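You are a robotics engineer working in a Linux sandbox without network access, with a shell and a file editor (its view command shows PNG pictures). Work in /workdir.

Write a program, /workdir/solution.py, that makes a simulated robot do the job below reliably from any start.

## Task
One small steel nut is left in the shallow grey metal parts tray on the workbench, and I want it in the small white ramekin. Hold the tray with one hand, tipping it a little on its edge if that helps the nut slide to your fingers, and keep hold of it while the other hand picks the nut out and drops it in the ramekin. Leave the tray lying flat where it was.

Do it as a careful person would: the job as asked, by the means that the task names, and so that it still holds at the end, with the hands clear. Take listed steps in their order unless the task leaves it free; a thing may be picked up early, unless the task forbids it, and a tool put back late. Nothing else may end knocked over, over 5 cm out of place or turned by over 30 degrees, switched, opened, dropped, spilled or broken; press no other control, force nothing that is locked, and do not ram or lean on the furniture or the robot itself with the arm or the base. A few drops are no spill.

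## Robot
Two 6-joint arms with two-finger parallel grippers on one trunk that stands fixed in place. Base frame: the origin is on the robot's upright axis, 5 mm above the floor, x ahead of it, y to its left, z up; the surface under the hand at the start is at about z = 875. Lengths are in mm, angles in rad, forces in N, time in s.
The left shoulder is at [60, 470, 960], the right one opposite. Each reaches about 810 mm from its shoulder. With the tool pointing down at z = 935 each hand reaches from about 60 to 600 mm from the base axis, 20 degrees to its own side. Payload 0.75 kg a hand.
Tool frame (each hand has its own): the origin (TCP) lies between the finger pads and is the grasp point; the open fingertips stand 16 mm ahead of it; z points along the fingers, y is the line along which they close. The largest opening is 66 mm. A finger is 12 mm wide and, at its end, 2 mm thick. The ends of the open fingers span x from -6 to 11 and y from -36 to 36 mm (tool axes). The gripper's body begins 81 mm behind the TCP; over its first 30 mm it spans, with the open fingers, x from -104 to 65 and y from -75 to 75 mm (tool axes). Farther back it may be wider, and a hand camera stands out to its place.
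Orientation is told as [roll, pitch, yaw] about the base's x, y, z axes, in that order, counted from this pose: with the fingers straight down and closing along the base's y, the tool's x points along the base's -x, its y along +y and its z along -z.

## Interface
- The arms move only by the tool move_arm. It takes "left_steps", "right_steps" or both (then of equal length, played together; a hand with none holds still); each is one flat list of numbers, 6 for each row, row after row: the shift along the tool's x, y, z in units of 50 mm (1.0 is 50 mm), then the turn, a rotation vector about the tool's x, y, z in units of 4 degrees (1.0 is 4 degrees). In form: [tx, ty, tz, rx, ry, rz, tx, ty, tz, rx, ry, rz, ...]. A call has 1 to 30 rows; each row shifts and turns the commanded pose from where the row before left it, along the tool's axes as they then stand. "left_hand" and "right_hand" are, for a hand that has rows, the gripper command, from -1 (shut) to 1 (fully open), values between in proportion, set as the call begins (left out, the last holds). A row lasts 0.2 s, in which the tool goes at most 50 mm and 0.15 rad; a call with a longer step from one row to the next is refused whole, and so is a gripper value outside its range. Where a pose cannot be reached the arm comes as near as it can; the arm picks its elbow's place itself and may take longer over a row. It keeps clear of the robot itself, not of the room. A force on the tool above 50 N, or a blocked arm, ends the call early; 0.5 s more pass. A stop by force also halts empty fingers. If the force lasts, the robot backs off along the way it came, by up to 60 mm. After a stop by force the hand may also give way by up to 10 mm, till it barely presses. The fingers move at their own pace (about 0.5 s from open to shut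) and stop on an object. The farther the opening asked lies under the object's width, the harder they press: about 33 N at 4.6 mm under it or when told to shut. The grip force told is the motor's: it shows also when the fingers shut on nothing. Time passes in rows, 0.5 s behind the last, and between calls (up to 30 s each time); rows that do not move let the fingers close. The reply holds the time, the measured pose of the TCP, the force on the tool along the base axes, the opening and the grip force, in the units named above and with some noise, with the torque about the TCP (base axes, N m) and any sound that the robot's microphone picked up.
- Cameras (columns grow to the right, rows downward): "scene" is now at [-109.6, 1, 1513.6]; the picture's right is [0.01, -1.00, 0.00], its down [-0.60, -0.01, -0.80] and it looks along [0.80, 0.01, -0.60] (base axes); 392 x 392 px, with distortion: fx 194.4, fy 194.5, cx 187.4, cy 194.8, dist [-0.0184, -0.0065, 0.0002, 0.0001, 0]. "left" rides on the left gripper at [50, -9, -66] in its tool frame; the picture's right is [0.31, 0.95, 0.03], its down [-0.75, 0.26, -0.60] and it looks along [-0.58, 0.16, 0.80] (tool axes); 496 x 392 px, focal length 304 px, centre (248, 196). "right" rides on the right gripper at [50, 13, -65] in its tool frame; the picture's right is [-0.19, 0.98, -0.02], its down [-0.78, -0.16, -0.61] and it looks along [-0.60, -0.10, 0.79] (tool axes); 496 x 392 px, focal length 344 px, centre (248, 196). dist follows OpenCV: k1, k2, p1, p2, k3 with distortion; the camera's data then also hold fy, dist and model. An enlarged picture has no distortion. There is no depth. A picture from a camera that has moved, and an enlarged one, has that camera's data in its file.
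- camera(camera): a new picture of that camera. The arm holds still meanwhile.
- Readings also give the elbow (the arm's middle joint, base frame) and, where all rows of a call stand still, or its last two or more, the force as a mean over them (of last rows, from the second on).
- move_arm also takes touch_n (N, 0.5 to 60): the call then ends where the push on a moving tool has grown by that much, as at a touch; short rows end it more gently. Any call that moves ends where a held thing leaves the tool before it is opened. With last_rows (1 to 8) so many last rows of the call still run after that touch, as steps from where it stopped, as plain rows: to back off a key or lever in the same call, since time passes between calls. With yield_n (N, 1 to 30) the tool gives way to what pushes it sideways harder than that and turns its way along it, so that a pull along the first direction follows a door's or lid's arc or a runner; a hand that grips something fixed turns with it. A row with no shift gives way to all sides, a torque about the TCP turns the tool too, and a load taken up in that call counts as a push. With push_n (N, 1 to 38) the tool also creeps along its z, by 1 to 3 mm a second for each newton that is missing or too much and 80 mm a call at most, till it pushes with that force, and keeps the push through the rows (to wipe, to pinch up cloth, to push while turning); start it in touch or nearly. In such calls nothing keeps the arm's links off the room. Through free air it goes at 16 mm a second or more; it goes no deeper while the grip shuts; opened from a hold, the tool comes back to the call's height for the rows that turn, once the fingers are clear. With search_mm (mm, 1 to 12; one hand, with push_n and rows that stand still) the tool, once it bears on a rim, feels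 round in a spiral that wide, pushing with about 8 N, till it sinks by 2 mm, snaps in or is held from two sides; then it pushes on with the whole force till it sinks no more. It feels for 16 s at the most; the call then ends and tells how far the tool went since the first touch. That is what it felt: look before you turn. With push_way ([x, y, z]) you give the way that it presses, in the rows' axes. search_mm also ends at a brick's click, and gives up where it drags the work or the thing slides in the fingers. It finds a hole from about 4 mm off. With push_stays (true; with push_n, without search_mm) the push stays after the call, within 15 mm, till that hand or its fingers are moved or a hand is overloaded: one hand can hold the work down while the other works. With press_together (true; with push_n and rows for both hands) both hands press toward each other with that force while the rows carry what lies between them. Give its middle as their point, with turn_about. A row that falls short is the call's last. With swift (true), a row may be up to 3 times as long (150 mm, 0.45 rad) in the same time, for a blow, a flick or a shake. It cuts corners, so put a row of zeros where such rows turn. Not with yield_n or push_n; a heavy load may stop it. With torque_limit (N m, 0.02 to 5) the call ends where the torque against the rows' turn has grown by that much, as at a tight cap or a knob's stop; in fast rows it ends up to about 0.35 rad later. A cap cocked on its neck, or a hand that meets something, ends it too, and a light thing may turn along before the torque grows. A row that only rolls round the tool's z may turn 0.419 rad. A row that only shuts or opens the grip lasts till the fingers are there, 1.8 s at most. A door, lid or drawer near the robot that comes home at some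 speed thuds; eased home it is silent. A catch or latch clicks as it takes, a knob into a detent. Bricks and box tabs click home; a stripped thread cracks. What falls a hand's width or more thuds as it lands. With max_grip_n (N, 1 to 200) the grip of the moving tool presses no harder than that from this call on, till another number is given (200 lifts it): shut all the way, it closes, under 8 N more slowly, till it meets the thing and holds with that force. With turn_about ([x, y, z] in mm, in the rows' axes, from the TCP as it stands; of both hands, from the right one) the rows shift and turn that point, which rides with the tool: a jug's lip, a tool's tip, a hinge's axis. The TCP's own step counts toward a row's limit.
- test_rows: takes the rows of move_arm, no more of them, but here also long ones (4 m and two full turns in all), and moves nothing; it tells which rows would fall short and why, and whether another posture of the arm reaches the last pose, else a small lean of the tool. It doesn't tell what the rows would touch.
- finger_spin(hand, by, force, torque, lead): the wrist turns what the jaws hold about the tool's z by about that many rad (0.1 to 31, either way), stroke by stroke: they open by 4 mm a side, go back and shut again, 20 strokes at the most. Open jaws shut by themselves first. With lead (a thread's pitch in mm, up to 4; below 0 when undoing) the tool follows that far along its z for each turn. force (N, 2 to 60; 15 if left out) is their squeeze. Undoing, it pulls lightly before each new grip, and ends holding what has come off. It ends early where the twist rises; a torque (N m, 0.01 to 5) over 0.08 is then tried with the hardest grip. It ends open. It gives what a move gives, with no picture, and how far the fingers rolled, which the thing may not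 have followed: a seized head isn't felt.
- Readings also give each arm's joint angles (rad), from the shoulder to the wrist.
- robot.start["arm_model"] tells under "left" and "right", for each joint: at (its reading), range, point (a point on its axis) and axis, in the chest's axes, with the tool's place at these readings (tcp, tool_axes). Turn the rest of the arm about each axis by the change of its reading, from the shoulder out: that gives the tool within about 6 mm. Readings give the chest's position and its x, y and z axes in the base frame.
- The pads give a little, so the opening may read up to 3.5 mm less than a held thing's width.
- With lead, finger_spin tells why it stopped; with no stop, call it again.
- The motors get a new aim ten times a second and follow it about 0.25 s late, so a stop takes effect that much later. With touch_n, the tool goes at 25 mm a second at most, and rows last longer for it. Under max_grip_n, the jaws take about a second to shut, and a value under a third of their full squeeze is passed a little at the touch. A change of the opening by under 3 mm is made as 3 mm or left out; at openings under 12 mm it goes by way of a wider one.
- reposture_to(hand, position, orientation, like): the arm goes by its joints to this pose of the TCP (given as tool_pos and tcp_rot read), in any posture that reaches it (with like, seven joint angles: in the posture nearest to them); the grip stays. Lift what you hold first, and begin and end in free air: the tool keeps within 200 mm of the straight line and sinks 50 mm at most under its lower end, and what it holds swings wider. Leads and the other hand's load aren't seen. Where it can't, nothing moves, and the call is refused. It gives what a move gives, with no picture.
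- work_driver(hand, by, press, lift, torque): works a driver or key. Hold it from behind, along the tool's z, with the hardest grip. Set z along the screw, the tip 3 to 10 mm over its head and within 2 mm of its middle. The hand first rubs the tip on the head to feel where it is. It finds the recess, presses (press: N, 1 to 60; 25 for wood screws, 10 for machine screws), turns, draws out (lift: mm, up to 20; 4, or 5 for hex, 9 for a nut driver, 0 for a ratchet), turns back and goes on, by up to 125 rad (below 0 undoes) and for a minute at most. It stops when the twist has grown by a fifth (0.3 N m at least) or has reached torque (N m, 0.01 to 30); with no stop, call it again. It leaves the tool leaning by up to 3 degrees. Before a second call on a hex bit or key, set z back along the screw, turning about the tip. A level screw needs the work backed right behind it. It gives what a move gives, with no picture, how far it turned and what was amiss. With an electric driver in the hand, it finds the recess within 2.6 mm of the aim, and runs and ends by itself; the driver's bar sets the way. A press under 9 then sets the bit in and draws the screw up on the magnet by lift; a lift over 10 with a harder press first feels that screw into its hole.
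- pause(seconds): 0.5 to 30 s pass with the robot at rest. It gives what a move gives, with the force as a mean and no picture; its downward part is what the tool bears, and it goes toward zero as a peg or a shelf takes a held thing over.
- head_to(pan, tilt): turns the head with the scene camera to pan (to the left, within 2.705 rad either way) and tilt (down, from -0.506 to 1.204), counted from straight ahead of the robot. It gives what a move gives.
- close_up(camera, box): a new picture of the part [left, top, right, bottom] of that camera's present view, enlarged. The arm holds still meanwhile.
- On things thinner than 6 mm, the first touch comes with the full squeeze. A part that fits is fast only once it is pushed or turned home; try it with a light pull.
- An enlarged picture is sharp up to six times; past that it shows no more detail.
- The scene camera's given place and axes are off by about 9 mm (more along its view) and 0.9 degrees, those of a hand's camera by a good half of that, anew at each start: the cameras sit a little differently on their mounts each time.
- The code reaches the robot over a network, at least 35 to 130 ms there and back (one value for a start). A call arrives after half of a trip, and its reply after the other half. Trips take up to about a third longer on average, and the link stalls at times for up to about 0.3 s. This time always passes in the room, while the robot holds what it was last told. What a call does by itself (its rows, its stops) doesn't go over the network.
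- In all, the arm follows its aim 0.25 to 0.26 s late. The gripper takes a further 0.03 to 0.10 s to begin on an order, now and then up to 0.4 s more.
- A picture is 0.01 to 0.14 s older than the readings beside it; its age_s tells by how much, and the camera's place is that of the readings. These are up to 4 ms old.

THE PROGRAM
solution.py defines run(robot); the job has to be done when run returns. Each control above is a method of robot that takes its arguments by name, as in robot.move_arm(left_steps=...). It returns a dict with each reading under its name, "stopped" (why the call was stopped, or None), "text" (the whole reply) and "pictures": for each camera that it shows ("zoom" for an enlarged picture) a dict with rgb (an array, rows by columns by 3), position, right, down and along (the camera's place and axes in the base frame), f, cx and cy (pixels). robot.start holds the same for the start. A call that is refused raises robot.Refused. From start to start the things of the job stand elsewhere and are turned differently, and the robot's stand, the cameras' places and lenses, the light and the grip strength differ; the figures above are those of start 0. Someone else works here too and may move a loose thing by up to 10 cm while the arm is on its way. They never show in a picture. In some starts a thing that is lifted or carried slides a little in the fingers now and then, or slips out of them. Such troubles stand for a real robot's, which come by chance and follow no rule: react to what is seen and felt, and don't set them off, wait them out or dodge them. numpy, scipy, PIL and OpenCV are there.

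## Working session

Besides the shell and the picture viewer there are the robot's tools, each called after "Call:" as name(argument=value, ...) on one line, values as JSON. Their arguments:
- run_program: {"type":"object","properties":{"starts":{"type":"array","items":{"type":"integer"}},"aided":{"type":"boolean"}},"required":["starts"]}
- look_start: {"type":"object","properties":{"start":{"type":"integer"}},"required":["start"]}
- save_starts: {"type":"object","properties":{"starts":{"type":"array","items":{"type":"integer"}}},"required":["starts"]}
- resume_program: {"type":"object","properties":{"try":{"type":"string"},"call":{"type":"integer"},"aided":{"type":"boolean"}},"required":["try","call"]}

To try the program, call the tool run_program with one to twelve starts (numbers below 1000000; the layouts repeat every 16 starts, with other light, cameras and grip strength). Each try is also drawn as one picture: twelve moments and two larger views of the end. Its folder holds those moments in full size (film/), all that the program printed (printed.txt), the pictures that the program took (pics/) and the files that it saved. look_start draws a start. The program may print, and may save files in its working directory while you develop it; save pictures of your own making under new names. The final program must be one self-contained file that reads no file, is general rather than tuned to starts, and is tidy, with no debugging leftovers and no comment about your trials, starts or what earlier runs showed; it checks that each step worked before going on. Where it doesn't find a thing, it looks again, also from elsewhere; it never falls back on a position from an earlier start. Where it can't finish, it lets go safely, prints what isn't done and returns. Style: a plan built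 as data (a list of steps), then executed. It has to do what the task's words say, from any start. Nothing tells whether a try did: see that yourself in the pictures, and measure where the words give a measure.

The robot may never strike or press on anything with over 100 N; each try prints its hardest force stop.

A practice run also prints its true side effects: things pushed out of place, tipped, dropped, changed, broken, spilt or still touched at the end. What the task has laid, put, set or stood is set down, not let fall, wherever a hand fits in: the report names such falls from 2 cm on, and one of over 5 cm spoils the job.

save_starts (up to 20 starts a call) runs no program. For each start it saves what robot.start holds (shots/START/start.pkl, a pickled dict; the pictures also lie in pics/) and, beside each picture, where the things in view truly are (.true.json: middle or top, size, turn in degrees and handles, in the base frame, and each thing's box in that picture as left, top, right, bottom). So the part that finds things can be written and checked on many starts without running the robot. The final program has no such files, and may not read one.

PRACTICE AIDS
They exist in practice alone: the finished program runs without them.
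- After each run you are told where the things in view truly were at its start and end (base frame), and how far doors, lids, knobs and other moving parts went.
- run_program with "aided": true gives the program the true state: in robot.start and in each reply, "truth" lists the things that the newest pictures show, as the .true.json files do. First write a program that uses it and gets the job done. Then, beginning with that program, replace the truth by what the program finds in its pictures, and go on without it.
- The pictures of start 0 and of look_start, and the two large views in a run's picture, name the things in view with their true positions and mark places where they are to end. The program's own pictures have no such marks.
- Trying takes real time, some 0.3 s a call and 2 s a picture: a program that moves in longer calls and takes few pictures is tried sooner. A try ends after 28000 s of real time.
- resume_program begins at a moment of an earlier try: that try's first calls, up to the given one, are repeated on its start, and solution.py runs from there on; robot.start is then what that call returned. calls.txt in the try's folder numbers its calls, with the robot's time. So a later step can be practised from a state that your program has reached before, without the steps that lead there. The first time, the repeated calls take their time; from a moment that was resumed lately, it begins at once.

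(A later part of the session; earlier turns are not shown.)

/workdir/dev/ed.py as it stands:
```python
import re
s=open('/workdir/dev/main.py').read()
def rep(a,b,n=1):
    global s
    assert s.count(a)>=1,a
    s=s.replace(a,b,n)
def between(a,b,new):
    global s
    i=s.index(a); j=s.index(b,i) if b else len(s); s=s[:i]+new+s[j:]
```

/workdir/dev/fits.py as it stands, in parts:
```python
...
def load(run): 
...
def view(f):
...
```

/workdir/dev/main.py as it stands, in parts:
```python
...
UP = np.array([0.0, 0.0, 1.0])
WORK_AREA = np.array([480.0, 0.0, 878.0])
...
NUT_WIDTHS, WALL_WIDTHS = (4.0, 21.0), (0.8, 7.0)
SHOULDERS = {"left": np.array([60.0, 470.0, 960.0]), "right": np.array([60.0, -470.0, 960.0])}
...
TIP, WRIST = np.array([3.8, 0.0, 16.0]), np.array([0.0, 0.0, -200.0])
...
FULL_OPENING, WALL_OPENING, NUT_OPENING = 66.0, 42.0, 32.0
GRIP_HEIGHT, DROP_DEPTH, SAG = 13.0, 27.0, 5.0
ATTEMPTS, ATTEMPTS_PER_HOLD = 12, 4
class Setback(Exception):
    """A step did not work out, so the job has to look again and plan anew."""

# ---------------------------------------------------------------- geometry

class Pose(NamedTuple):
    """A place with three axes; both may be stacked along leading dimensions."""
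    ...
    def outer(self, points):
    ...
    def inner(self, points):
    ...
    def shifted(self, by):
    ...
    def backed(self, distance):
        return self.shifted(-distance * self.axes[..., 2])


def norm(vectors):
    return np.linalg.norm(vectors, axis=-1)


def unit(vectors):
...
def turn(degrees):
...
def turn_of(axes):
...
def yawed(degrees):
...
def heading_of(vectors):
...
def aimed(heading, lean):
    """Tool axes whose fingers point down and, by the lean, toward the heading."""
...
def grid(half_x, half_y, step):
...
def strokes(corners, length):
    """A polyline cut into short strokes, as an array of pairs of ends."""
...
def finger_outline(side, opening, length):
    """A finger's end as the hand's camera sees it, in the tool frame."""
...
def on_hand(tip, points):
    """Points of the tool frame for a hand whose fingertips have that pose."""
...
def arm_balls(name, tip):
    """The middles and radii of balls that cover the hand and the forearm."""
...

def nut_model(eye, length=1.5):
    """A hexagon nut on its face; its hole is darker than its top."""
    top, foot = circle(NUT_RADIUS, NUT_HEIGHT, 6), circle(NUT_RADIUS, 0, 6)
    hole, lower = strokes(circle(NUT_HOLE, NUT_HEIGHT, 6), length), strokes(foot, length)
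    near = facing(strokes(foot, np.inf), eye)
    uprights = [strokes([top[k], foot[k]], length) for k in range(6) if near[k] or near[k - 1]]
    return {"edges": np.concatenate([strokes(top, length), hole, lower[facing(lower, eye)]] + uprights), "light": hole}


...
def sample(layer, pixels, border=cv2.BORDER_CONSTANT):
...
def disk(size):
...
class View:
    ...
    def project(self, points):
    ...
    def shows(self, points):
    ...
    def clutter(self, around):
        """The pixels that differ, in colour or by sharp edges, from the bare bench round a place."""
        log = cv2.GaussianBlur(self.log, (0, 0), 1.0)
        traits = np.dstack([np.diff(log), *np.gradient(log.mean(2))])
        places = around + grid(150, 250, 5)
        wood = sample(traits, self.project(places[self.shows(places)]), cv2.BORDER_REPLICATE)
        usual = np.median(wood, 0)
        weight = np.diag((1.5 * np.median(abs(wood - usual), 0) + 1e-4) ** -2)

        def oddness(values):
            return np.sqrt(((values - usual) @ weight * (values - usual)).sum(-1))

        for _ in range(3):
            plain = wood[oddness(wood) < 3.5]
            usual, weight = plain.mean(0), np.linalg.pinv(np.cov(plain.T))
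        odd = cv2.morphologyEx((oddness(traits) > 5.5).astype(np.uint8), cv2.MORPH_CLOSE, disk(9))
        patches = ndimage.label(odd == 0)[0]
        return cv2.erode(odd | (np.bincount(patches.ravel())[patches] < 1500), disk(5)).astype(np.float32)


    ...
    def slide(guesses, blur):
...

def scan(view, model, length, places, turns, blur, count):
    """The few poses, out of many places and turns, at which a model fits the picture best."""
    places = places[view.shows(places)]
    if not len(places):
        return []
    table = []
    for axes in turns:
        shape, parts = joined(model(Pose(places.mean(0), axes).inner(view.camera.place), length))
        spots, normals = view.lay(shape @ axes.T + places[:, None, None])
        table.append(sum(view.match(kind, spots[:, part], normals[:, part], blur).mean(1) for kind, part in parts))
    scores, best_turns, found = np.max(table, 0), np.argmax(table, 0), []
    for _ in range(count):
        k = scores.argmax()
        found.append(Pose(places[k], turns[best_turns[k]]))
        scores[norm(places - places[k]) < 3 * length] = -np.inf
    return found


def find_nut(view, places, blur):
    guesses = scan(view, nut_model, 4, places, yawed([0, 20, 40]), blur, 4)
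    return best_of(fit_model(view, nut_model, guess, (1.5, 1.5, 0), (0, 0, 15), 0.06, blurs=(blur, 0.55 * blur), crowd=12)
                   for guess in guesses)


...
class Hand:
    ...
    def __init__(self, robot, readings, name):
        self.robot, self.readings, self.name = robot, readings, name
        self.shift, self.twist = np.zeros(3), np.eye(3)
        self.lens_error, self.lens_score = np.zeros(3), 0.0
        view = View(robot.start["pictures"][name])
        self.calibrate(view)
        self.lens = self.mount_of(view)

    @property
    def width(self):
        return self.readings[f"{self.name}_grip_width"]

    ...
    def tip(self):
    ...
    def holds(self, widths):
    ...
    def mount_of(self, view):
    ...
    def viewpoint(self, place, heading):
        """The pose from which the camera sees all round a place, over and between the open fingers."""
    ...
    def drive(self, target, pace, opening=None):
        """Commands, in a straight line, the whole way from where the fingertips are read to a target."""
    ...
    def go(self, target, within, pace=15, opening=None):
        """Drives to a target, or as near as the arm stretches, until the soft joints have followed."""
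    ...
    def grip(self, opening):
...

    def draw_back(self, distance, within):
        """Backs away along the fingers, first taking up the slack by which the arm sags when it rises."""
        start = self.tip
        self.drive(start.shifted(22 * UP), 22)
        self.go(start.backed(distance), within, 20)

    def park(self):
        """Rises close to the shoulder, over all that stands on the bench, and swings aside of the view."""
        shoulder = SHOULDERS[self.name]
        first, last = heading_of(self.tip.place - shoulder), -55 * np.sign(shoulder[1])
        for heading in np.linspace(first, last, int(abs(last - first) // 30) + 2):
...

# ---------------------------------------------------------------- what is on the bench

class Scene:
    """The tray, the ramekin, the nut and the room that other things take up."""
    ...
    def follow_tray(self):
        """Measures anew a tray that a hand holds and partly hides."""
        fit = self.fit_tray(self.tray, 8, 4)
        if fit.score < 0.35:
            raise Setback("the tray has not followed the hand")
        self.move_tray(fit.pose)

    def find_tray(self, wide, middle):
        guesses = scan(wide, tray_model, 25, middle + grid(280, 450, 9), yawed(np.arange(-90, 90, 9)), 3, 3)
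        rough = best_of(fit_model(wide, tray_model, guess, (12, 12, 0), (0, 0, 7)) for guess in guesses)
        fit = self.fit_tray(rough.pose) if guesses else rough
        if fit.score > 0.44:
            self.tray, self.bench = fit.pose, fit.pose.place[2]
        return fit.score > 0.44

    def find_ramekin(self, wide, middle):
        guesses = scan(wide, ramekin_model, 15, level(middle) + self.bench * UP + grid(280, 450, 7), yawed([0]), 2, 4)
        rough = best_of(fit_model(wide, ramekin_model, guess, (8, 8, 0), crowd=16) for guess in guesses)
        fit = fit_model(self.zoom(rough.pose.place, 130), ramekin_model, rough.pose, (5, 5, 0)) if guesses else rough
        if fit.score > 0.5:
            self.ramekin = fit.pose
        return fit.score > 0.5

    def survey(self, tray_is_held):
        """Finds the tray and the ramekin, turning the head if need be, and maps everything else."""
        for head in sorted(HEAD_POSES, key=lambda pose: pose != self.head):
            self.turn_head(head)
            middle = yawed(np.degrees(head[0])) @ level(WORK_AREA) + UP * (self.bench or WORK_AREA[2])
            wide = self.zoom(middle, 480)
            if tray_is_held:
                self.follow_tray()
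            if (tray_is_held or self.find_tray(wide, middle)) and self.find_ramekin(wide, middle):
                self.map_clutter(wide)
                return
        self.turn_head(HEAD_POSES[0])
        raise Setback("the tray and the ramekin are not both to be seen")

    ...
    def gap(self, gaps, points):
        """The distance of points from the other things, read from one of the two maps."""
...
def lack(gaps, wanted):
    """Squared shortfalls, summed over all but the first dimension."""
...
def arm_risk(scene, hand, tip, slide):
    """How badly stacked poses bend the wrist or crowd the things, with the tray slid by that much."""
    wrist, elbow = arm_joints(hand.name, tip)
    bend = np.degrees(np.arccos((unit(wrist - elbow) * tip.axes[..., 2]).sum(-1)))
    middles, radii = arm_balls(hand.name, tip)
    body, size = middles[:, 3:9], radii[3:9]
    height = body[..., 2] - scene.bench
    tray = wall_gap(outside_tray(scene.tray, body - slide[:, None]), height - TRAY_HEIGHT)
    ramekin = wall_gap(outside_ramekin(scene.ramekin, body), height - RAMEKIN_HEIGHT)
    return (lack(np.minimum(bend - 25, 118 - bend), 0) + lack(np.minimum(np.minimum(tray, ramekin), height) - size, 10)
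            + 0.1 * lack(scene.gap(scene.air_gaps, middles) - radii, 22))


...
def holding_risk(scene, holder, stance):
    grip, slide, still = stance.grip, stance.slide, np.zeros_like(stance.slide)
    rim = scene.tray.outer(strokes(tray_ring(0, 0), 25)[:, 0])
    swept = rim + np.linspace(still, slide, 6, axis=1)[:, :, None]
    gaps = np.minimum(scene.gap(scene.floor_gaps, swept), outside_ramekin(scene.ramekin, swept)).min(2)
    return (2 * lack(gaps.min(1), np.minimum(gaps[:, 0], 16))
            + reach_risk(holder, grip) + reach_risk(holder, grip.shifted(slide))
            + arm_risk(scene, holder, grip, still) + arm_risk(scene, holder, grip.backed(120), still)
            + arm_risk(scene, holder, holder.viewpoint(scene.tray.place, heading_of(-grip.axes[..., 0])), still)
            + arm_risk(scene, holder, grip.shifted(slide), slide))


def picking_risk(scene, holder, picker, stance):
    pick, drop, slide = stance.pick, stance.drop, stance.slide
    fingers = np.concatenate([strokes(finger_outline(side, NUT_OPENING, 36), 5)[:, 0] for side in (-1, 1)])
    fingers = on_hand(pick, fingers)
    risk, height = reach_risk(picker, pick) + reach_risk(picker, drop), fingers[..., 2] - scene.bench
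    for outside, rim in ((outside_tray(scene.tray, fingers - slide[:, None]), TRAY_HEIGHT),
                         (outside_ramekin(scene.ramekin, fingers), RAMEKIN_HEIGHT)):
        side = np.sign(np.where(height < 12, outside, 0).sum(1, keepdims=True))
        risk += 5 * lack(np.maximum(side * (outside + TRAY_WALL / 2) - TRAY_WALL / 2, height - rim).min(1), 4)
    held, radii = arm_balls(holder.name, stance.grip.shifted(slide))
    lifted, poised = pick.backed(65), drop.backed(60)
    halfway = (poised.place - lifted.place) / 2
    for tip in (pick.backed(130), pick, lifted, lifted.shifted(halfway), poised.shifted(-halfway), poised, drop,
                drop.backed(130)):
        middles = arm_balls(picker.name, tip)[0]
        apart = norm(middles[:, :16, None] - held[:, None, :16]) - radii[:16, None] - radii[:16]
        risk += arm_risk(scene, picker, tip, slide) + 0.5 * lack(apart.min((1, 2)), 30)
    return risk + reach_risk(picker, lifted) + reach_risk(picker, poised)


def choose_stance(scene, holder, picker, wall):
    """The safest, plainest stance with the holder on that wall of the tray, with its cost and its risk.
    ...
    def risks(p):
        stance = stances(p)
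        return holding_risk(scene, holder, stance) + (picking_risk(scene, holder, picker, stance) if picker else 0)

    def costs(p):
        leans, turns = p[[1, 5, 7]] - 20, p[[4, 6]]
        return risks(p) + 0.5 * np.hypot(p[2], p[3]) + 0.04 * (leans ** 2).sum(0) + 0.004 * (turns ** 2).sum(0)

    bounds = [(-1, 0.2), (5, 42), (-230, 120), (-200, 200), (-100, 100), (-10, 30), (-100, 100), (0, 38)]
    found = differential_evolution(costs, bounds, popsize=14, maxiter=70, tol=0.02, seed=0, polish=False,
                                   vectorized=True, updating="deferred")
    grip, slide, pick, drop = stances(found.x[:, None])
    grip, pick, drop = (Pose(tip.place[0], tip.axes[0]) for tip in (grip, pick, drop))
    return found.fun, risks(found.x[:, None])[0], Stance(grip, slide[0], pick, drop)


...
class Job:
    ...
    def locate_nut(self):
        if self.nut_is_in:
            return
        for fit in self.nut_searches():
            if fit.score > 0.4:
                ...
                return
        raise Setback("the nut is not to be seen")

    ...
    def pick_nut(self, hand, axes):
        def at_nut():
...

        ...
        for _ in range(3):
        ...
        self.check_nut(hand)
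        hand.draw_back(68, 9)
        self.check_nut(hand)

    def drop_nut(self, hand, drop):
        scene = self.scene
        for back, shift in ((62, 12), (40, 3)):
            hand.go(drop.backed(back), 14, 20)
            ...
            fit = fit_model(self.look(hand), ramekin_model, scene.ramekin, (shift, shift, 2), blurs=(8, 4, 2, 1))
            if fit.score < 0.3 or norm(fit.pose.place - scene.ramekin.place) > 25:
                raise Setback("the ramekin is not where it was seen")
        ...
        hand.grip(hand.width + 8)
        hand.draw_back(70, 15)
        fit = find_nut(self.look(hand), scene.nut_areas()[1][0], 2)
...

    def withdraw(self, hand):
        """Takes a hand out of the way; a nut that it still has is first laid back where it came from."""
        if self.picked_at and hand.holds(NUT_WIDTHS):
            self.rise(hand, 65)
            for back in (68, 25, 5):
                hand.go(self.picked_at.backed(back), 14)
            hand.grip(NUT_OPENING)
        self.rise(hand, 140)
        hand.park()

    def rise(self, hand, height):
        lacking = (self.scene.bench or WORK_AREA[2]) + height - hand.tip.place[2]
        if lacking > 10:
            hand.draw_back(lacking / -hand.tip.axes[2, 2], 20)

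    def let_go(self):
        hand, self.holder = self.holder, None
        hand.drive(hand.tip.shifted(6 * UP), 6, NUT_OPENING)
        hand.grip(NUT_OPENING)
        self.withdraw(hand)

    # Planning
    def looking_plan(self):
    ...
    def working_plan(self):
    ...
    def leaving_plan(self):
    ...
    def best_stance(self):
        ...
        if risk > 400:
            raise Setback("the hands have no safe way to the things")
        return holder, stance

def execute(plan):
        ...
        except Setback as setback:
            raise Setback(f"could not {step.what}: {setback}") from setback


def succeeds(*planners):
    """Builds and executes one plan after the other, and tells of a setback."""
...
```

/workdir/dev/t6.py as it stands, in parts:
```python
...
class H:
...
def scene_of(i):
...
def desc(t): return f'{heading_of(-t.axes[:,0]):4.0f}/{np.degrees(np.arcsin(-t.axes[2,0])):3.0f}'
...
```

View /workdir/m.png

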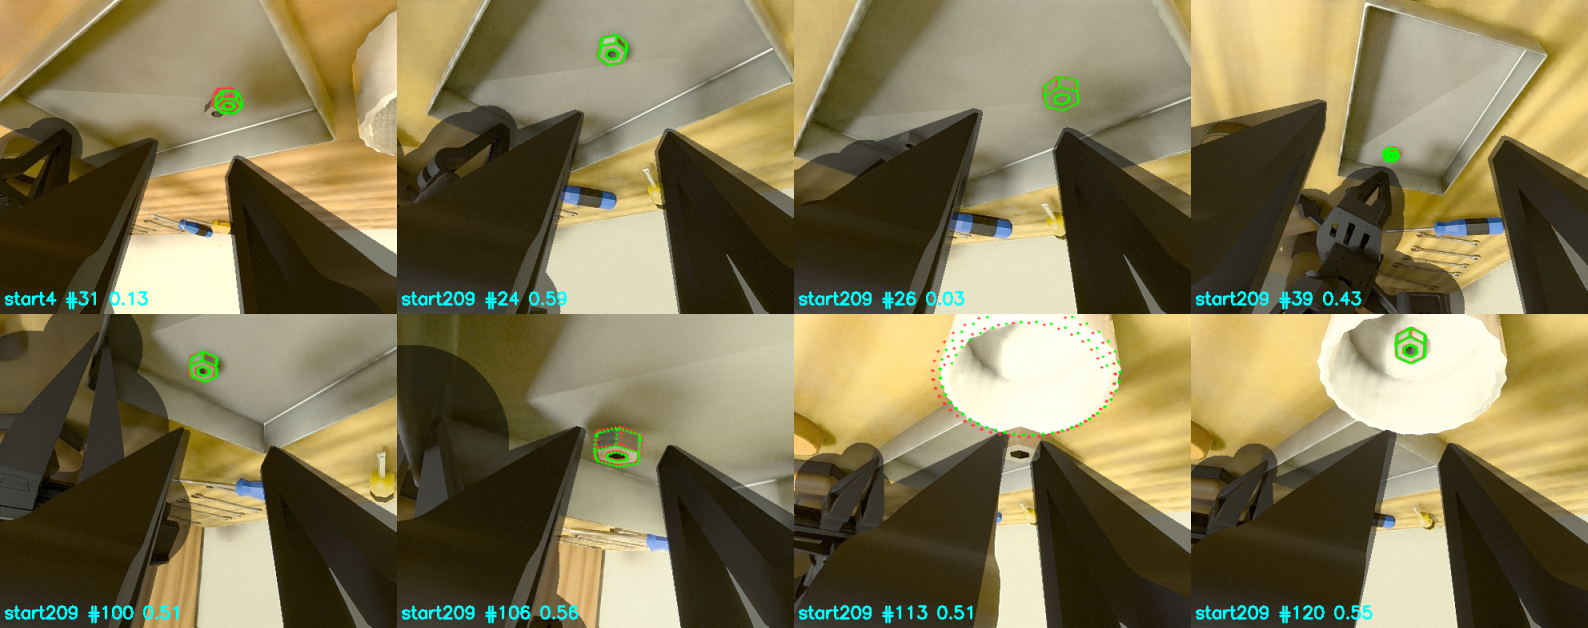

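```bash
cd /workdir/dev; cat > e3.py <<'E'
exec(open('ed.py').read())
rep('''

# ---------------------------------------------------------------- geometry''','''

class Impasse(Setback):
    """A setback that will not clear up while the tray is held as it is."""


# ---------------------------------------------------------------- geometry''')
rep("def scan(view, model, length, places, turns, blur, count):","def scan(view, model, length, places, turns, blur, count, apart):")
rep("< 3 * length] = -np.inf","< apart] = -np.inf")
rep("yawed([0, 20, 40]), blur, 4)","yawed([0, 20, 40]), blur, 8, 4.5)")
rep("scan(view, nut_model, 4,","scan(view, nut_model, 3,")
rep("9)), 3, 3)","9)), 3, 3, 75)")
rep("yawed([0]), 2, 4)","yawed([0]), 2, 4, 45)")
rep('''        wood = sample(traits, self.project(places[self.shows(places)]), cv2.BORDER_REPLICATE)
''','''        columns, rows = self.project(places[self.shows(places)]).astype(int).T
        wood = traits[rows, columns]
''')
rep('''        return cv2.erode(odd | (np.bincount(patches.ravel())[patches] < 1500), disk(5)).astype(np.float32)
''','''        shares = np.bincount(patches[rows, columns], minlength=patches.max() + 1) / len(rows)
        return cv2.erode(odd | (shares[patches] < 0.02), disk(5)).astype(np.float32)
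''')
between('''    def draw_back(self''','''

# ---------------------------------------------------------------- what is''','''    def draw_back(self, distance, within):
        """Backs away along the fingers, first taking up the slack by which the arm sags when it rises."""
        start = self.tip
        self.drive(start.shifted(22 * UP), 22)
        self.go(start.backed(distance), within, 20)

    def park(self):
        if norm(self.parking.place - self.tip.place) > 45:
            self.go(self.parking, 45, 40)
''')
rep('''        self.lens = self.mount_of(view)

    @property''','''        self.lens = self.mount_of(view)
        inward = -55 * np.sign(SHOULDERS[name][1])
        self.parking = Pose(SHOULDERS[name] + yawed(inward) @ [310, 0, 380], aimed(inward, 55))

    @property''')
between('''    def withdraw(self''','''    def let_go''','''    def withdraw(self, hand):
        """Takes a hand out of the way; a nut that it still has is first laid back where it came from."""
        if self.picked_at and hand.holds(NUT_WIDTHS):
            self.rise(hand, LIFT)
            for back in (LIFT, 25, 5):
                hand.go(self.picked_at.backed(back), 14)
            hand.grip(NUT_OPENING)
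        self.rise(hand, SAFE_HEIGHT)
        hand.park()

    def rise(self, hand, height):
        """Draws the fingers out of a vessel along themselves, then goes straight up."""
        bench = self.scene.bench or WORK_AREA[2]
        lacking = bench + LIFT - hand.tip.place[2]
        if lacking > 15:
            hand.draw_back(lacking / -hand.tip.axes[2, 2], 20)
        lacking = bench + height - hand.tip.place[2]
        if lacking > 20:
            hand.go(hand.tip.shifted(lacking * UP), 25, 30)

''')
rep("GRIP_HEIGHT, DROP_DEPTH, SAG = 13.0, 27.0, 5.0","GRIP_HEIGHT, DROP_DEPTH, LIFT, SAFE_HEIGHT, SAG = 13.0, 27.0, 66.0, 140.0, 5.0")
rep("hand.draw_back(68, 9)","hand.draw_back(LIFT, 9)")
rep("hand.draw_back(70, 15)","hand.draw_back(LIFT, 15)")
rep('raise Setback("the tray has not followed the hand")','raise Impasse("the tray is not at the hand")')
rep('raise Setback("the tray and the ramekin are','raise Impasse("the tray and the ramekin are')
rep('raise Setback("the nut is not to be seen")','raise Impasse("the nut is not to be seen")')
rep('raise Setback("the hands have no safe','raise Impasse("the hands have no safe')
rep("scene.ramekin.place) > 25","scene.ramekin.place) > 36")
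rep("((62, 12), (40, 3))","((62, 14), (40, 3))")
rep("+ 0.1 * lack(scene.gap(scene.air_gaps, middles) - radii, 22))","+ 0.1 * lack(scene.gap(scene.air_gaps, middles) - radii, 30))")
rep('''arm_risk(scene, holder, grip.backed(120), still)''','''arm_risk(scene, holder, grip.backed(100), still)''')
rep('''    fingers = np.concatenate([strokes(finger_outline(side, NUT_OPENING, 36), 5)[:, 0] for side in (-1, 1)])
    fingers = on_hand(pick, fingers)
''','''    sight_line = TIP + [[4, 0, -3], picker.lens.place]
    lines = [sight_line] + [finger_outline(side, NUT_OPENING, 36) for side in (-1, 1)]
    fingers = on_hand(pick, np.concatenate([strokes(line, 5)[:, 0] for line in lines]))
''')
rep('''    for tip in (pick.backed(130), pick, lifted, lifted.shifted(halfway), poised.shifted(-halfway), poised, drop,
                drop.backed(130)):
''','''    for tip in (picker.viewpoint(scene.tray.place + slide, heading_of(-pick.axes[..., 0])), pick.backed(100), pick,
                lifted, lifted.shifted(halfway), poised.shifted(-halfway), poised.shifted(-halfway / 2), poised, drop):
''')
between('def succeeds(',None,'''def execute_what_works(plan):
    for step in plan:
        try:
            execute([step])
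        except Setback as setback:
            print(f"Setback: {setback}.")


def run(robot):
    job = Job(robot)
    for attempt in range(1, ATTEMPTS + 1):
        try:
            execute(job.looking_plan())
            execute(job.working_plan())
        except Setback as setback:
            print(f"Setback: {setback}.")
            if isinstance(setback, Impasse) or attempt % ATTEMPTS_PER_HOLD == 0:
                execute_what_works(job.leaving_plan())
        else:
            print("Done: the nut is in the ramekin and the tray lies where it was.")
            return
    print("Not done:", "the tray may not lie where it was." if job.nut_is_in else "the nut is not in the ramekin.")
''')
rep('raise Setback(f"could not {step.what}','raise type(setback)(f"could not {step.what}')
open('main.py','w').write(s)
E
python e3.py; cat > t13.py <<'E'
from fits import *
import glob,os,time
T=0
for r in [os.path.basename(r) for r in sorted(glob.glob('/workdir/runs/010_*'))]:
    F=load(r); out=[]
    for n in sorted({f['n'] for f in F if f['name']=='nut_model'})[:9]:
        f=max([f for f in F if f['n']==n and f['name']=='nut_model'],key=lambda f:f['score'])
        t=time.time(); x=find_nut(view(f),f['pose'][0]+[3.3,-2.4,0]+grid(22,22,1),f['k']['blurs'][0]); T=time.time()-t
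        out.append(f"{f['score']:.2f}>{x.score:.2f}".replace('0.','.'))
    print(r[9:],*out)
print(T)
st=pickle.load(open('/workdir/shots/1/start.pkl','rb'))
m=st['arm_model']['left']; print([j['range'] for j in (m['joints'] if 'joints' in m else m)] if not isinstance(m,dict) or 'joints' in m else m.keys())
E
python t13.py; cat t6.py
```

```text
106 .57>.57 .56>.56 .59>.59 .63>.63 .65>.65 .50>.50
201 .64>.64 .51>.51 .50>.50 .56>.56 .63>.63 .48>.48
202 .60>.60 .47>.47 .59>.60 .58>.58 .58>.58 .41>.41
203 .63>.63 .54>.54 .56>.56 .63>.63 .65>.65 .38>.38
205 .61>.61 .59>.59 .64>.64 .65>.65 .66>.66 .58>.58 .64>.64 .67>.67 .68>.68
206 .62>.62 .58>.58 .63>.63 .64>.64 .70>.70 .53>.53
209 .64>.64 .59>.59 .03>.03 .11>.12 .13>.13 .16>.15 .43>.42 .29>.29 .10>.11
210 .61>.61 .53>.53 .57>.58 .60>.60 .67>.67 .53>.53
211 .57>.57 .56>.56 .61>.61 .61>.61 .65>.65 .44>.44
214 .66>.66 .50>.50 .59>.59 .50>.50 .63>.63 .57>.57 .59>.59 .54>.55 .63>.63
215 .50>.50 .49>.50 .54>.54 .61>.61 .64>.64 .46>.46
4 .57>.57 .13>.48 .45>.45 .53>.53 .51>.51 .58>.59 .63>.63 .50>.50
0.2585935592651367
dict_keys(['at', 'range', 'point', 'axis', 'slides', 'tcp', 'tool_axes'])
import main,time,sys
from main import *; from data import *
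np.set_printoptions(suppress=True,precision=0,linewidth=200)
W=pickle.load(open('wides.pkl','rb')); W.pop(0)
class H:
    def __init__(s,n): s.name=n
    def as_read(s,t): return t
def scene_of(i):
    d=W[i]; t=d['truth']['bolt tray']; c=np.array(t['centre'])-[0,0,15]; rc=np.array(d['truth']['ramekin']['centre'])-[0,0,21]
    v=View(d['pic']); S=Scene(None,[]); S.tray=fit_model(v,tray_model,Pose(c,yawed(t['yaw']+90)),(12,12,0),(0,0,3)).pose; S.bench=c[2]
    S.ramekin=fit_model(v,ramekin_model,Pose(rc,np.eye(3)),(12,12,0)).pose; S.nut=S.tray.outer([0,30,4]); S.map_clutter(v); return S
def desc(t): return f'{heading_of(-t.axes[:,0]):4.0f}/{np.degrees(np.arcsin(-t.axes[2,0])):3.0f}'
if __name__=='__main__':
  ims=[]
  for i in W:
    t0=time.time(); S=scene_of(i); t1=time.time()
    o=[(*choose_stance(S,H(a),H(b),w),a,w) for a,b in(('right','left'),('left','right')) for w in range(4)]
    o.sort(key=lambda a:a[0])
    for c,r,s,a,w in o[:2]: print(i,a,w,round(c),round(r),'grip',S.tray.inner(s.grip.place)[:2],desc(s.grip),'slide',s.slide[:2],'pick',desc(s.pick),'drop',desc(s.drop))
    print('      ',[(a[0],w,round(c)) for c,r,s,a,w in o[2:]],round(t1-t0,1),round(time.time()-t1,1))
    h=(S.air_gaps<0).sum(2)*6; im=cv2.applyColorMap(np.clip(h,0,255).astype(np.uint8),cv2.COLORMAP_TURBO)[...,::-1].copy(); im[(h==0)&(S.floor_gaps<0)]=128
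    im=cv2.resize(im,None,fx=3,fy=3,interpolation=0); px=lambda p:(((p-S.corner)/2+1)[...,1::-1]).astype(np.int32)
    s=o[0][2]; a=o[0][3]; b='left' if a=='right' else 'right'
    cv2.polylines(im,[px(S.tray.outer(tray_ring(0,0))),px(S.tray.outer(tray_ring(0,0))+s.slide),px(S.ramekin.outer(circle(42,0,20)))],0,(255,255,255))
    for n,t,col in((a,s.grip.shifted(s.slide),(255,0,255)),(b,s.pick,(0,255,0)),(b,s.drop,(255,255,0))):
        for m,r in zip(*arm_balls(n,t)): cv2.circle(im,px(m).tolist(),int(r/2),col,1)
    im=im[::-1,::-1].copy(); cv2.putText(im,str(i),(200,25),0,0.8,(255,255,255),2); ims.append(im)
  sheet(ims,4)
```

```bash
cd /workdir/dev; python - <<'E'
s=open('t6.py').read()
s=s.replace('''class H:
    def __init__(s,n): s.name=n
    def as_read(s,t): return t
''','''class H(Hand):
    def __init__(s,n):
        s.name=n; s.shift=np.zeros(3); s.twist=np.eye(3); s.lens=Pose(np.array([50,0,-66.])-TIP,np.array([[0,1,0],[-.8,0,-.6],[-.6,0,.8]]).T)
''').replace("in o[:2]: print","in o[:1]: print").replace("    print('      ',[(a[0]","    0 and print('      ',[(a[0]")
open('t6.py','w').write(s)
import pickle
print(pickle.load(open('/workdir/shots/1/start.pkl','rb'))['arm_model']['left']['range'])
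E
cat > t14.py <<'E'
from t6 import *
rng=np.random.default_rng(int(sys.argv[1]))
for i in list(W)*2:
    S=scene_of(i); p=rng.uniform(-1,1,2)*[57,87]; S.nut=S.tray.outer([*p,4])
    o=[(*choose_stance(S,H(a),H(b),w),a,w) for a,b in(('right','left'),('left','right')) for w in range(4)]
    c,r,s,a,w=min(o,key=lambda a:a[0])
    print(i,p,a,w,round(c),round(r),'grip',S.tray.inner(s.grip.place)[:2],desc(s.grip),'slide',s.slide[:2],'pick',desc(s.pick),'drop',desc(s.drop),flush=True)
E
export OMP_NUM_THREADS=1 OPENBLAS_NUM_THREADS=1; python t14.py 0 > o14.txt & python t6.py; wait; cat o14.txt
```

```text
[[-3.05433, 3.05433], [-1.81514, 1.22173], [0.0, 0.0], [0.03491, 3.10669], [-3.05433, 3.05433], [-1.8326, 2.19911], [-3.05433, 3.05433]]
1 right 0 2 0 grip [-68. -65.]   91/ 23 slide [-0.  0.] pick  -55/ 23 drop  -39/ 20
2 right 0 2 0 grip [-68. -66.]   88/ 23 slide [ 0. -0.] pick  -57/ 23 drop  -45/ 20
3 right 3 30 0 grip [ -8. -98.]    3/ 20 slide [-35.  39.] pick  -49/ 30 drop  -54/ 19
4 right 0 91 0 grip [-68. -63.]   84/ 23 slide [-162.   63.] pick  -54/ 30 drop  -42/ 21
5 right 3 1 0 grip [-14. -98.]   -0/ 20 slide [ 0. -0.] pick  -60/ 23 drop  -37/ 20
6 right 3 4 1 grip [  7. -98.]   -1/ 26 slide [ 0. -0.] pick  -54/ 25 drop  -53/ 19
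7 right 3 17 0 grip [  0. -98.]    1/ 21 slide [-17.  20.] pick  -49/ 30 drop  -56/ 20
8 right 3 3 0 grip [  0. -98.]   -2/ 20 slide [0. 0.] pick  -48/ 28 drop  -57/ 20
9 right 3 41 0 grip [  2. -98.]   -6/ 20 slide [-46.  58.] pick  -51/ 30 drop  -45/ 22
10 right 3 27 0 grip [ -7. -98.]    5/ 20 slide [-23.  21.] pick  -46/ 30 drop   -7/ 23
11 right 3 24 0 grip [  2. -98.]    2/ 20 slide [-26.  30.] pick  -45/ 30 drop  -58/ 20
12 right 3 34 5 grip [  5. -98.]   -5/ 22 slide [-23.  20.] pick  -49/ 30 drop  -33/  4
13 right 0 1 0 grip [-68. -66.]   95/ 23 slide [0. 0.] pick  -52/ 23 drop  -54/ 19
14 right 3 2 0 grip [ -2. -98.]   -3/ 20 slide [ 0. -0.] pick  -54/ 27 drop  -51/ 20
15 right 3 60 6 grip [  6. -98.]    6/ 19 slide [-49.  88.] pick  -34/ 30 drop  -58/ 21
1 [ 16. -40.] right 0 60 23 grip [-68. -66.]   91/ 40 slide [-30.   3.] pick  -60/ 30 drop  -41/ 18
2 [-52. -84.] left 1 2117 2053 grip [-4. 98.]   -2/  5 slide [-51.  47.] pick   99/ 21 drop   65/ 38
3 [36. 72.] right 3 147 41 grip [ -9. -98.]    3/ 26 slide [-32. 168.] pick  -72/ 11 drop  -48/ 35
4 [12. 40.] right 0 92 0 grip [-68. -60.]   84/ 23 slide [-163.   63.] pick  -54/ 30 drop  -43/ 20
5 [ 5. 76.] right 0 41 6 grip [-68. -59.]   90/ 21 slide [-24.  22.] pick  -78/  1 drop  -31/ 20
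6 [ 36. -87.] right 0 681 551 grip [-68. -66.]   89/ 41 slide [-95. 107.] pick  -85/ 30 drop -122/ 37
7 [ 41. -81.] left 1 883 786 grip [ 2. 98.]    1/ 37 slide [-30. 121.] pick   69/ 21 drop   13/ 37
8 [ 26. -56.] left 0 25 1 grip [-68.  66.]  -92/ 38 slide [-0. -1.] pick    4/ 26 drop   71/ 30
9 [41.  7.] right 3 555 461 grip [-35. -98.]   -6/ 27 slide [-174.   44.] pick  -70/ 25 drop  -54/ 23
10 [-23. -13.] right 0 104 36 grip [-68. -66.]   95/ 42 slide [-36.  73.] pick  -40/ 23 drop   -4/ 22
11 [-54. -65.] left 0 313 244 grip [-68.  66.]  -88/ 42 slide [-29.  43.] pick    9/  4 drop   57/ 35
12 [19. 26.] right 0 45 5 grip [-68. -65.]   85/ 25 slide [-35.  36.] pick  -53/ 30 drop  -32/  4
13 [ 13. -20.] right 0 22 0 grip [-68. -66.]   95/ 31 slide [-18.  14.] pick  -60/ 30 drop  -51/ 21
14 [57. 84.] right 2 555 469 grip [ 68. -66.]   87/ 42 slide [-43.  70.] pick   31/ 30 drop  -60/ 29
15 [21. 26.] right 0 99 13 grip [-68. -65.]   96/ 39 slide [-53. 118.] pick  -18/ 30 drop  -54/ 23
1 [ 21. -19.] right 0 23 1 grip [-68. -66.]   91/ 32 slide [-22.   4.] pick  -62/ 30 drop  -40/ 18
2 [-42.  39.] right 3 25 0 grip [-36. -98.]   -2/ 23 slide [-0.  0.] pick -114/ 30 drop  -44/ 21
3 [  3. -33.] left 0 178 101 grip [-68.  66.]  -87/ 41 slide [32. 93.] pick   37/ 30 drop   67/ 32
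4 [-2. 68.] right 3 133 12 grip [-17. -98.]   -6/ 21 slide [-218.   81.] pick  -74/ 12 drop  -45/ 22
5 [ 49. -25.] right 0 78 46 grip [-68. -66.]   90/ 40 slide [ 9. 20.] pick  -50/ 30 drop  -41/ 19
6 [  8. -31.] left 1 20 7 grip [-1. 98.]   -1/ 12 slide [ 0. -2.] pick   44/ 30 drop   62/ 32
7 [ 11. -28.] right 0 64 2 grip [-68. -65.]   91/ 37 slide [-28.  82.] pick  -60/ 30 drop  -60/ 29
8 [-12.  68.] right 3 36 6 grip [-28. -98.]   -2/ 21 slide [-37.  29.] pick  -70/ 10 drop  -58/ 20
9 [-31.  21.] right 0 85 14 grip [-68. -66.]   84/ 42 slide [-33.  95.] pick  -29/ 21 drop  -47/ 18
10 [-47.  58.] right 3 133 11 grip [-33. -98.]    5/ 24 slide [-156.   19.] pick -147/ 11 drop  -11/ 26
11 [ 33. -45.] left 0 41 0 grip [-68.  66.]  -88/ 42 slide [15. 24.] pick   38/ 30 drop   61/ 30
12 [ 43. -77.] right 3 264 127 grip [-36. -98.]   -5/ 42 slide [-160.   72.] pick  -76/ 30 drop   40/ 23
13 [-19. -61.] left 1 77 60 grip [-1. 98.]    5/ 14 slide [-2.  3.] pick   73/ 27 drop   54/ 34
14 [-6. 52.] right 3 0 0 grip [ -3. -98.]   -3/ 20 slide [0. 0.] pick  -43/ 21 drop  -53/ 20
15 [-31. -78.] left 0 1824 1746 grip [-68.  66.]  -84/ 42 slide [ 2. 89.] pick   -4/ 24 drop   49/ 33
```

View /workdir/m.png

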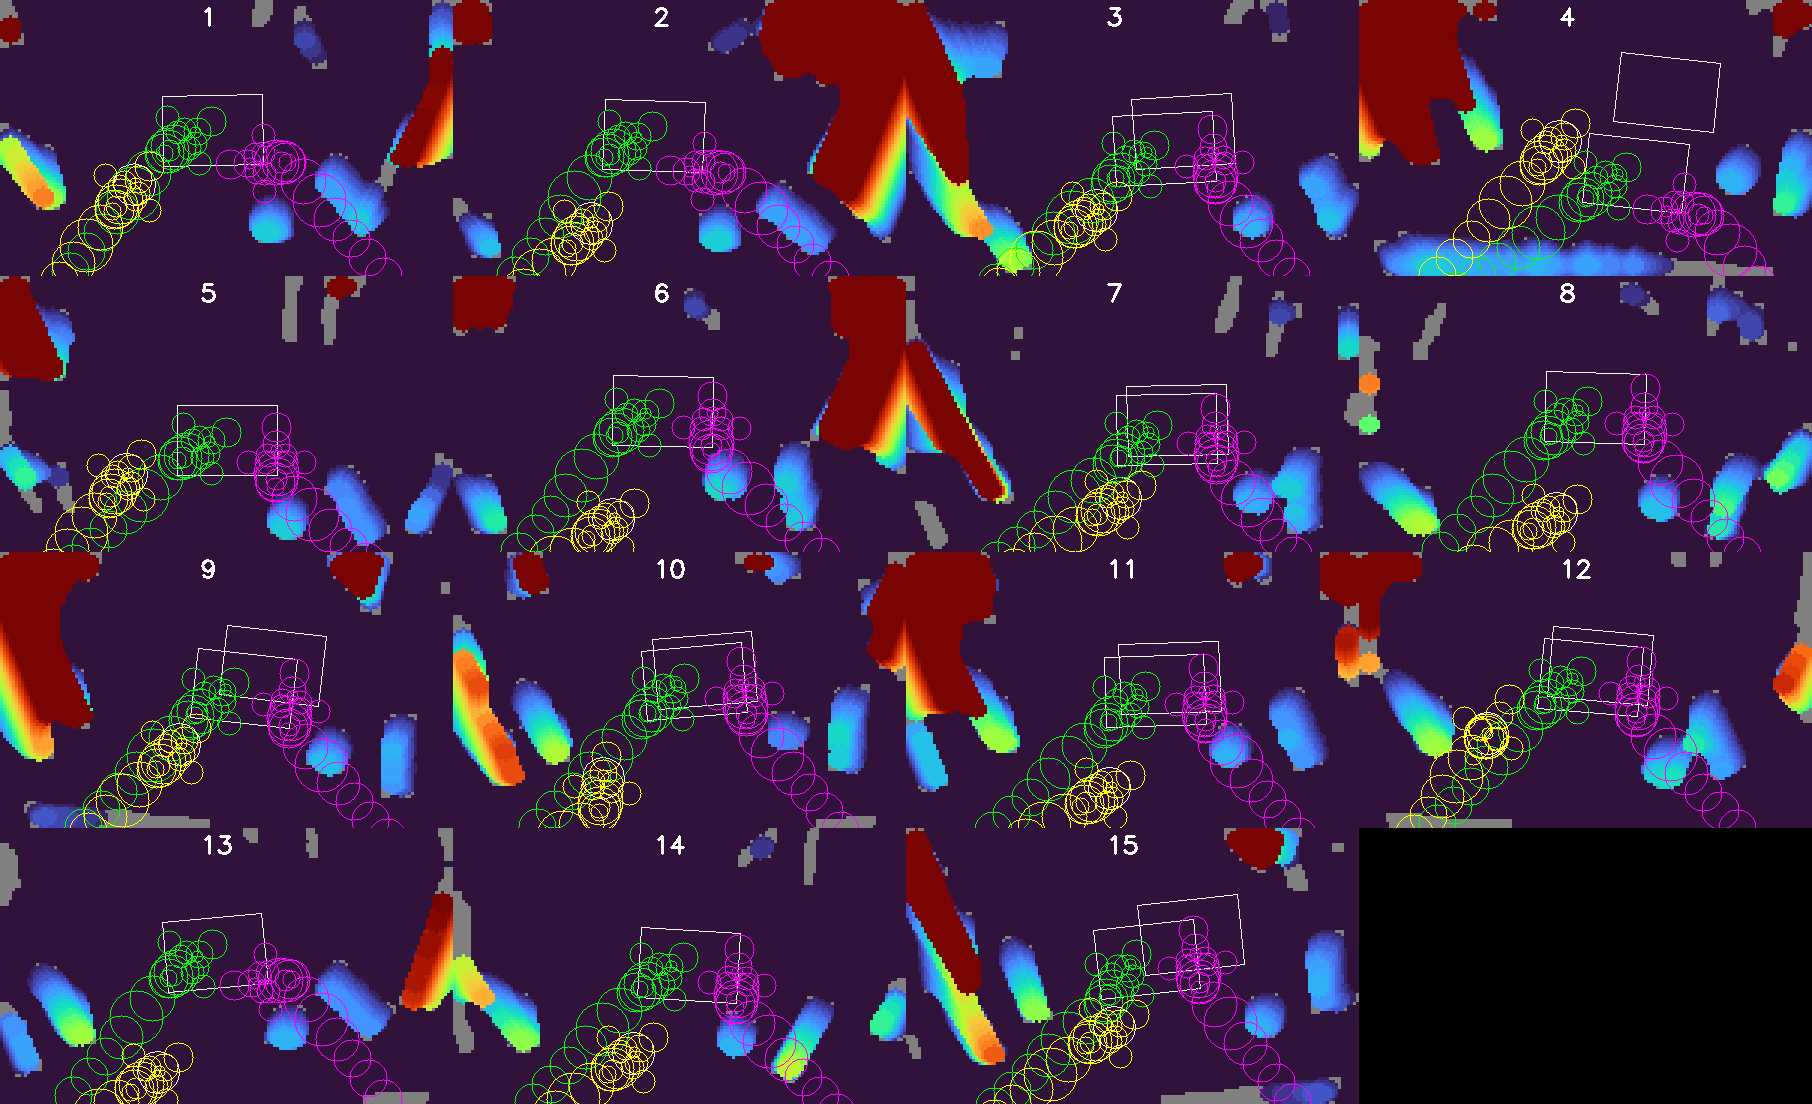

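```bash
cd /workdir/dev; cat > e4.py <<'E'
exec(open('ed.py').read())
rep('''        return self.shifted(-distance * self.axes[..., 2])
''','''        return self.shifted(-distance * self.axes[..., 2])

    def way_to(self, end, count):
        swing = turn_of(end.axes @ np.swapaxes(self.axes, -1, -2))
        return [Pose(self.place + share * (end.place - self.place), turn(share * swing) @ self.axes)
                for share in np.linspace(0, 1, count)]
''')
between('''    lifted, poised = pick.backed(65)''','''        middles = arm_balls(picker''','''    lifted, poised = pick.backed(LIFT), drop.backed(LIFT)
    viewpoint = picker.viewpoint(scene.tray.place + slide, heading_of(-pick.axes[..., 0]))
    for tip in [viewpoint, pick.backed(100), pick, *lifted.way_to(poised, 5), drop]:
''')
rep('''        return holding_risk(scene, holder, stance) + (picking_risk(scene, holder, picker, stance) if picker else 0)
''','''        roll = heading_of(-stance.pick.axes[..., 0]) - heading_of(-stance.drop.axes[..., 0])
        risk = holding_risk(scene, holder, stance) + lack(150 - np.maximum(abs(roll), abs(p[4] - p[6])), 0)
        return risk + (picking_risk(scene, holder, picker, stance) if picker else 0)
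''')
rep("(-100, 100), (-10, 30), (-100, 100), (0, 38)]","(-130, 130), (-10, 30), (-100, 100), (0, 38)]")
rep("maxiter=70, tol=0.02,","maxiter=150, tol=0.02, atol=1,")
open('main.py','w').write(s)
E
python e4.py; cd ..; cat dev/main.py dev/wrap.py > solution.py; cd dev; time python t6.py | cut -c1-100 | sed -n '4p;10p;12p;15p'
```

```text
4 right 3 92 0 grip [-10. -98.]   -6/ 17 slide [-162.   63.] pick  -54/ 30 drop  -46/ 21
10 right 3 27 1 grip [ -5. -98.]    5/ 22 slide [-19.  25.] pick  -46/ 30 drop   -9/ 25
12 right 3 35 4 grip [ -5. -98.]   -5/ 20 slide [-24.  21.] pick  -51/ 30 drop  -32/  3
15 right 3 60 6 grip [  3. -98.]    6/ 19 slide [-50.  86.] pick  -35/ 30 drop  -47/ 18
real	2m23.880s
user	2m23.556s
sys	0m0.468s
```

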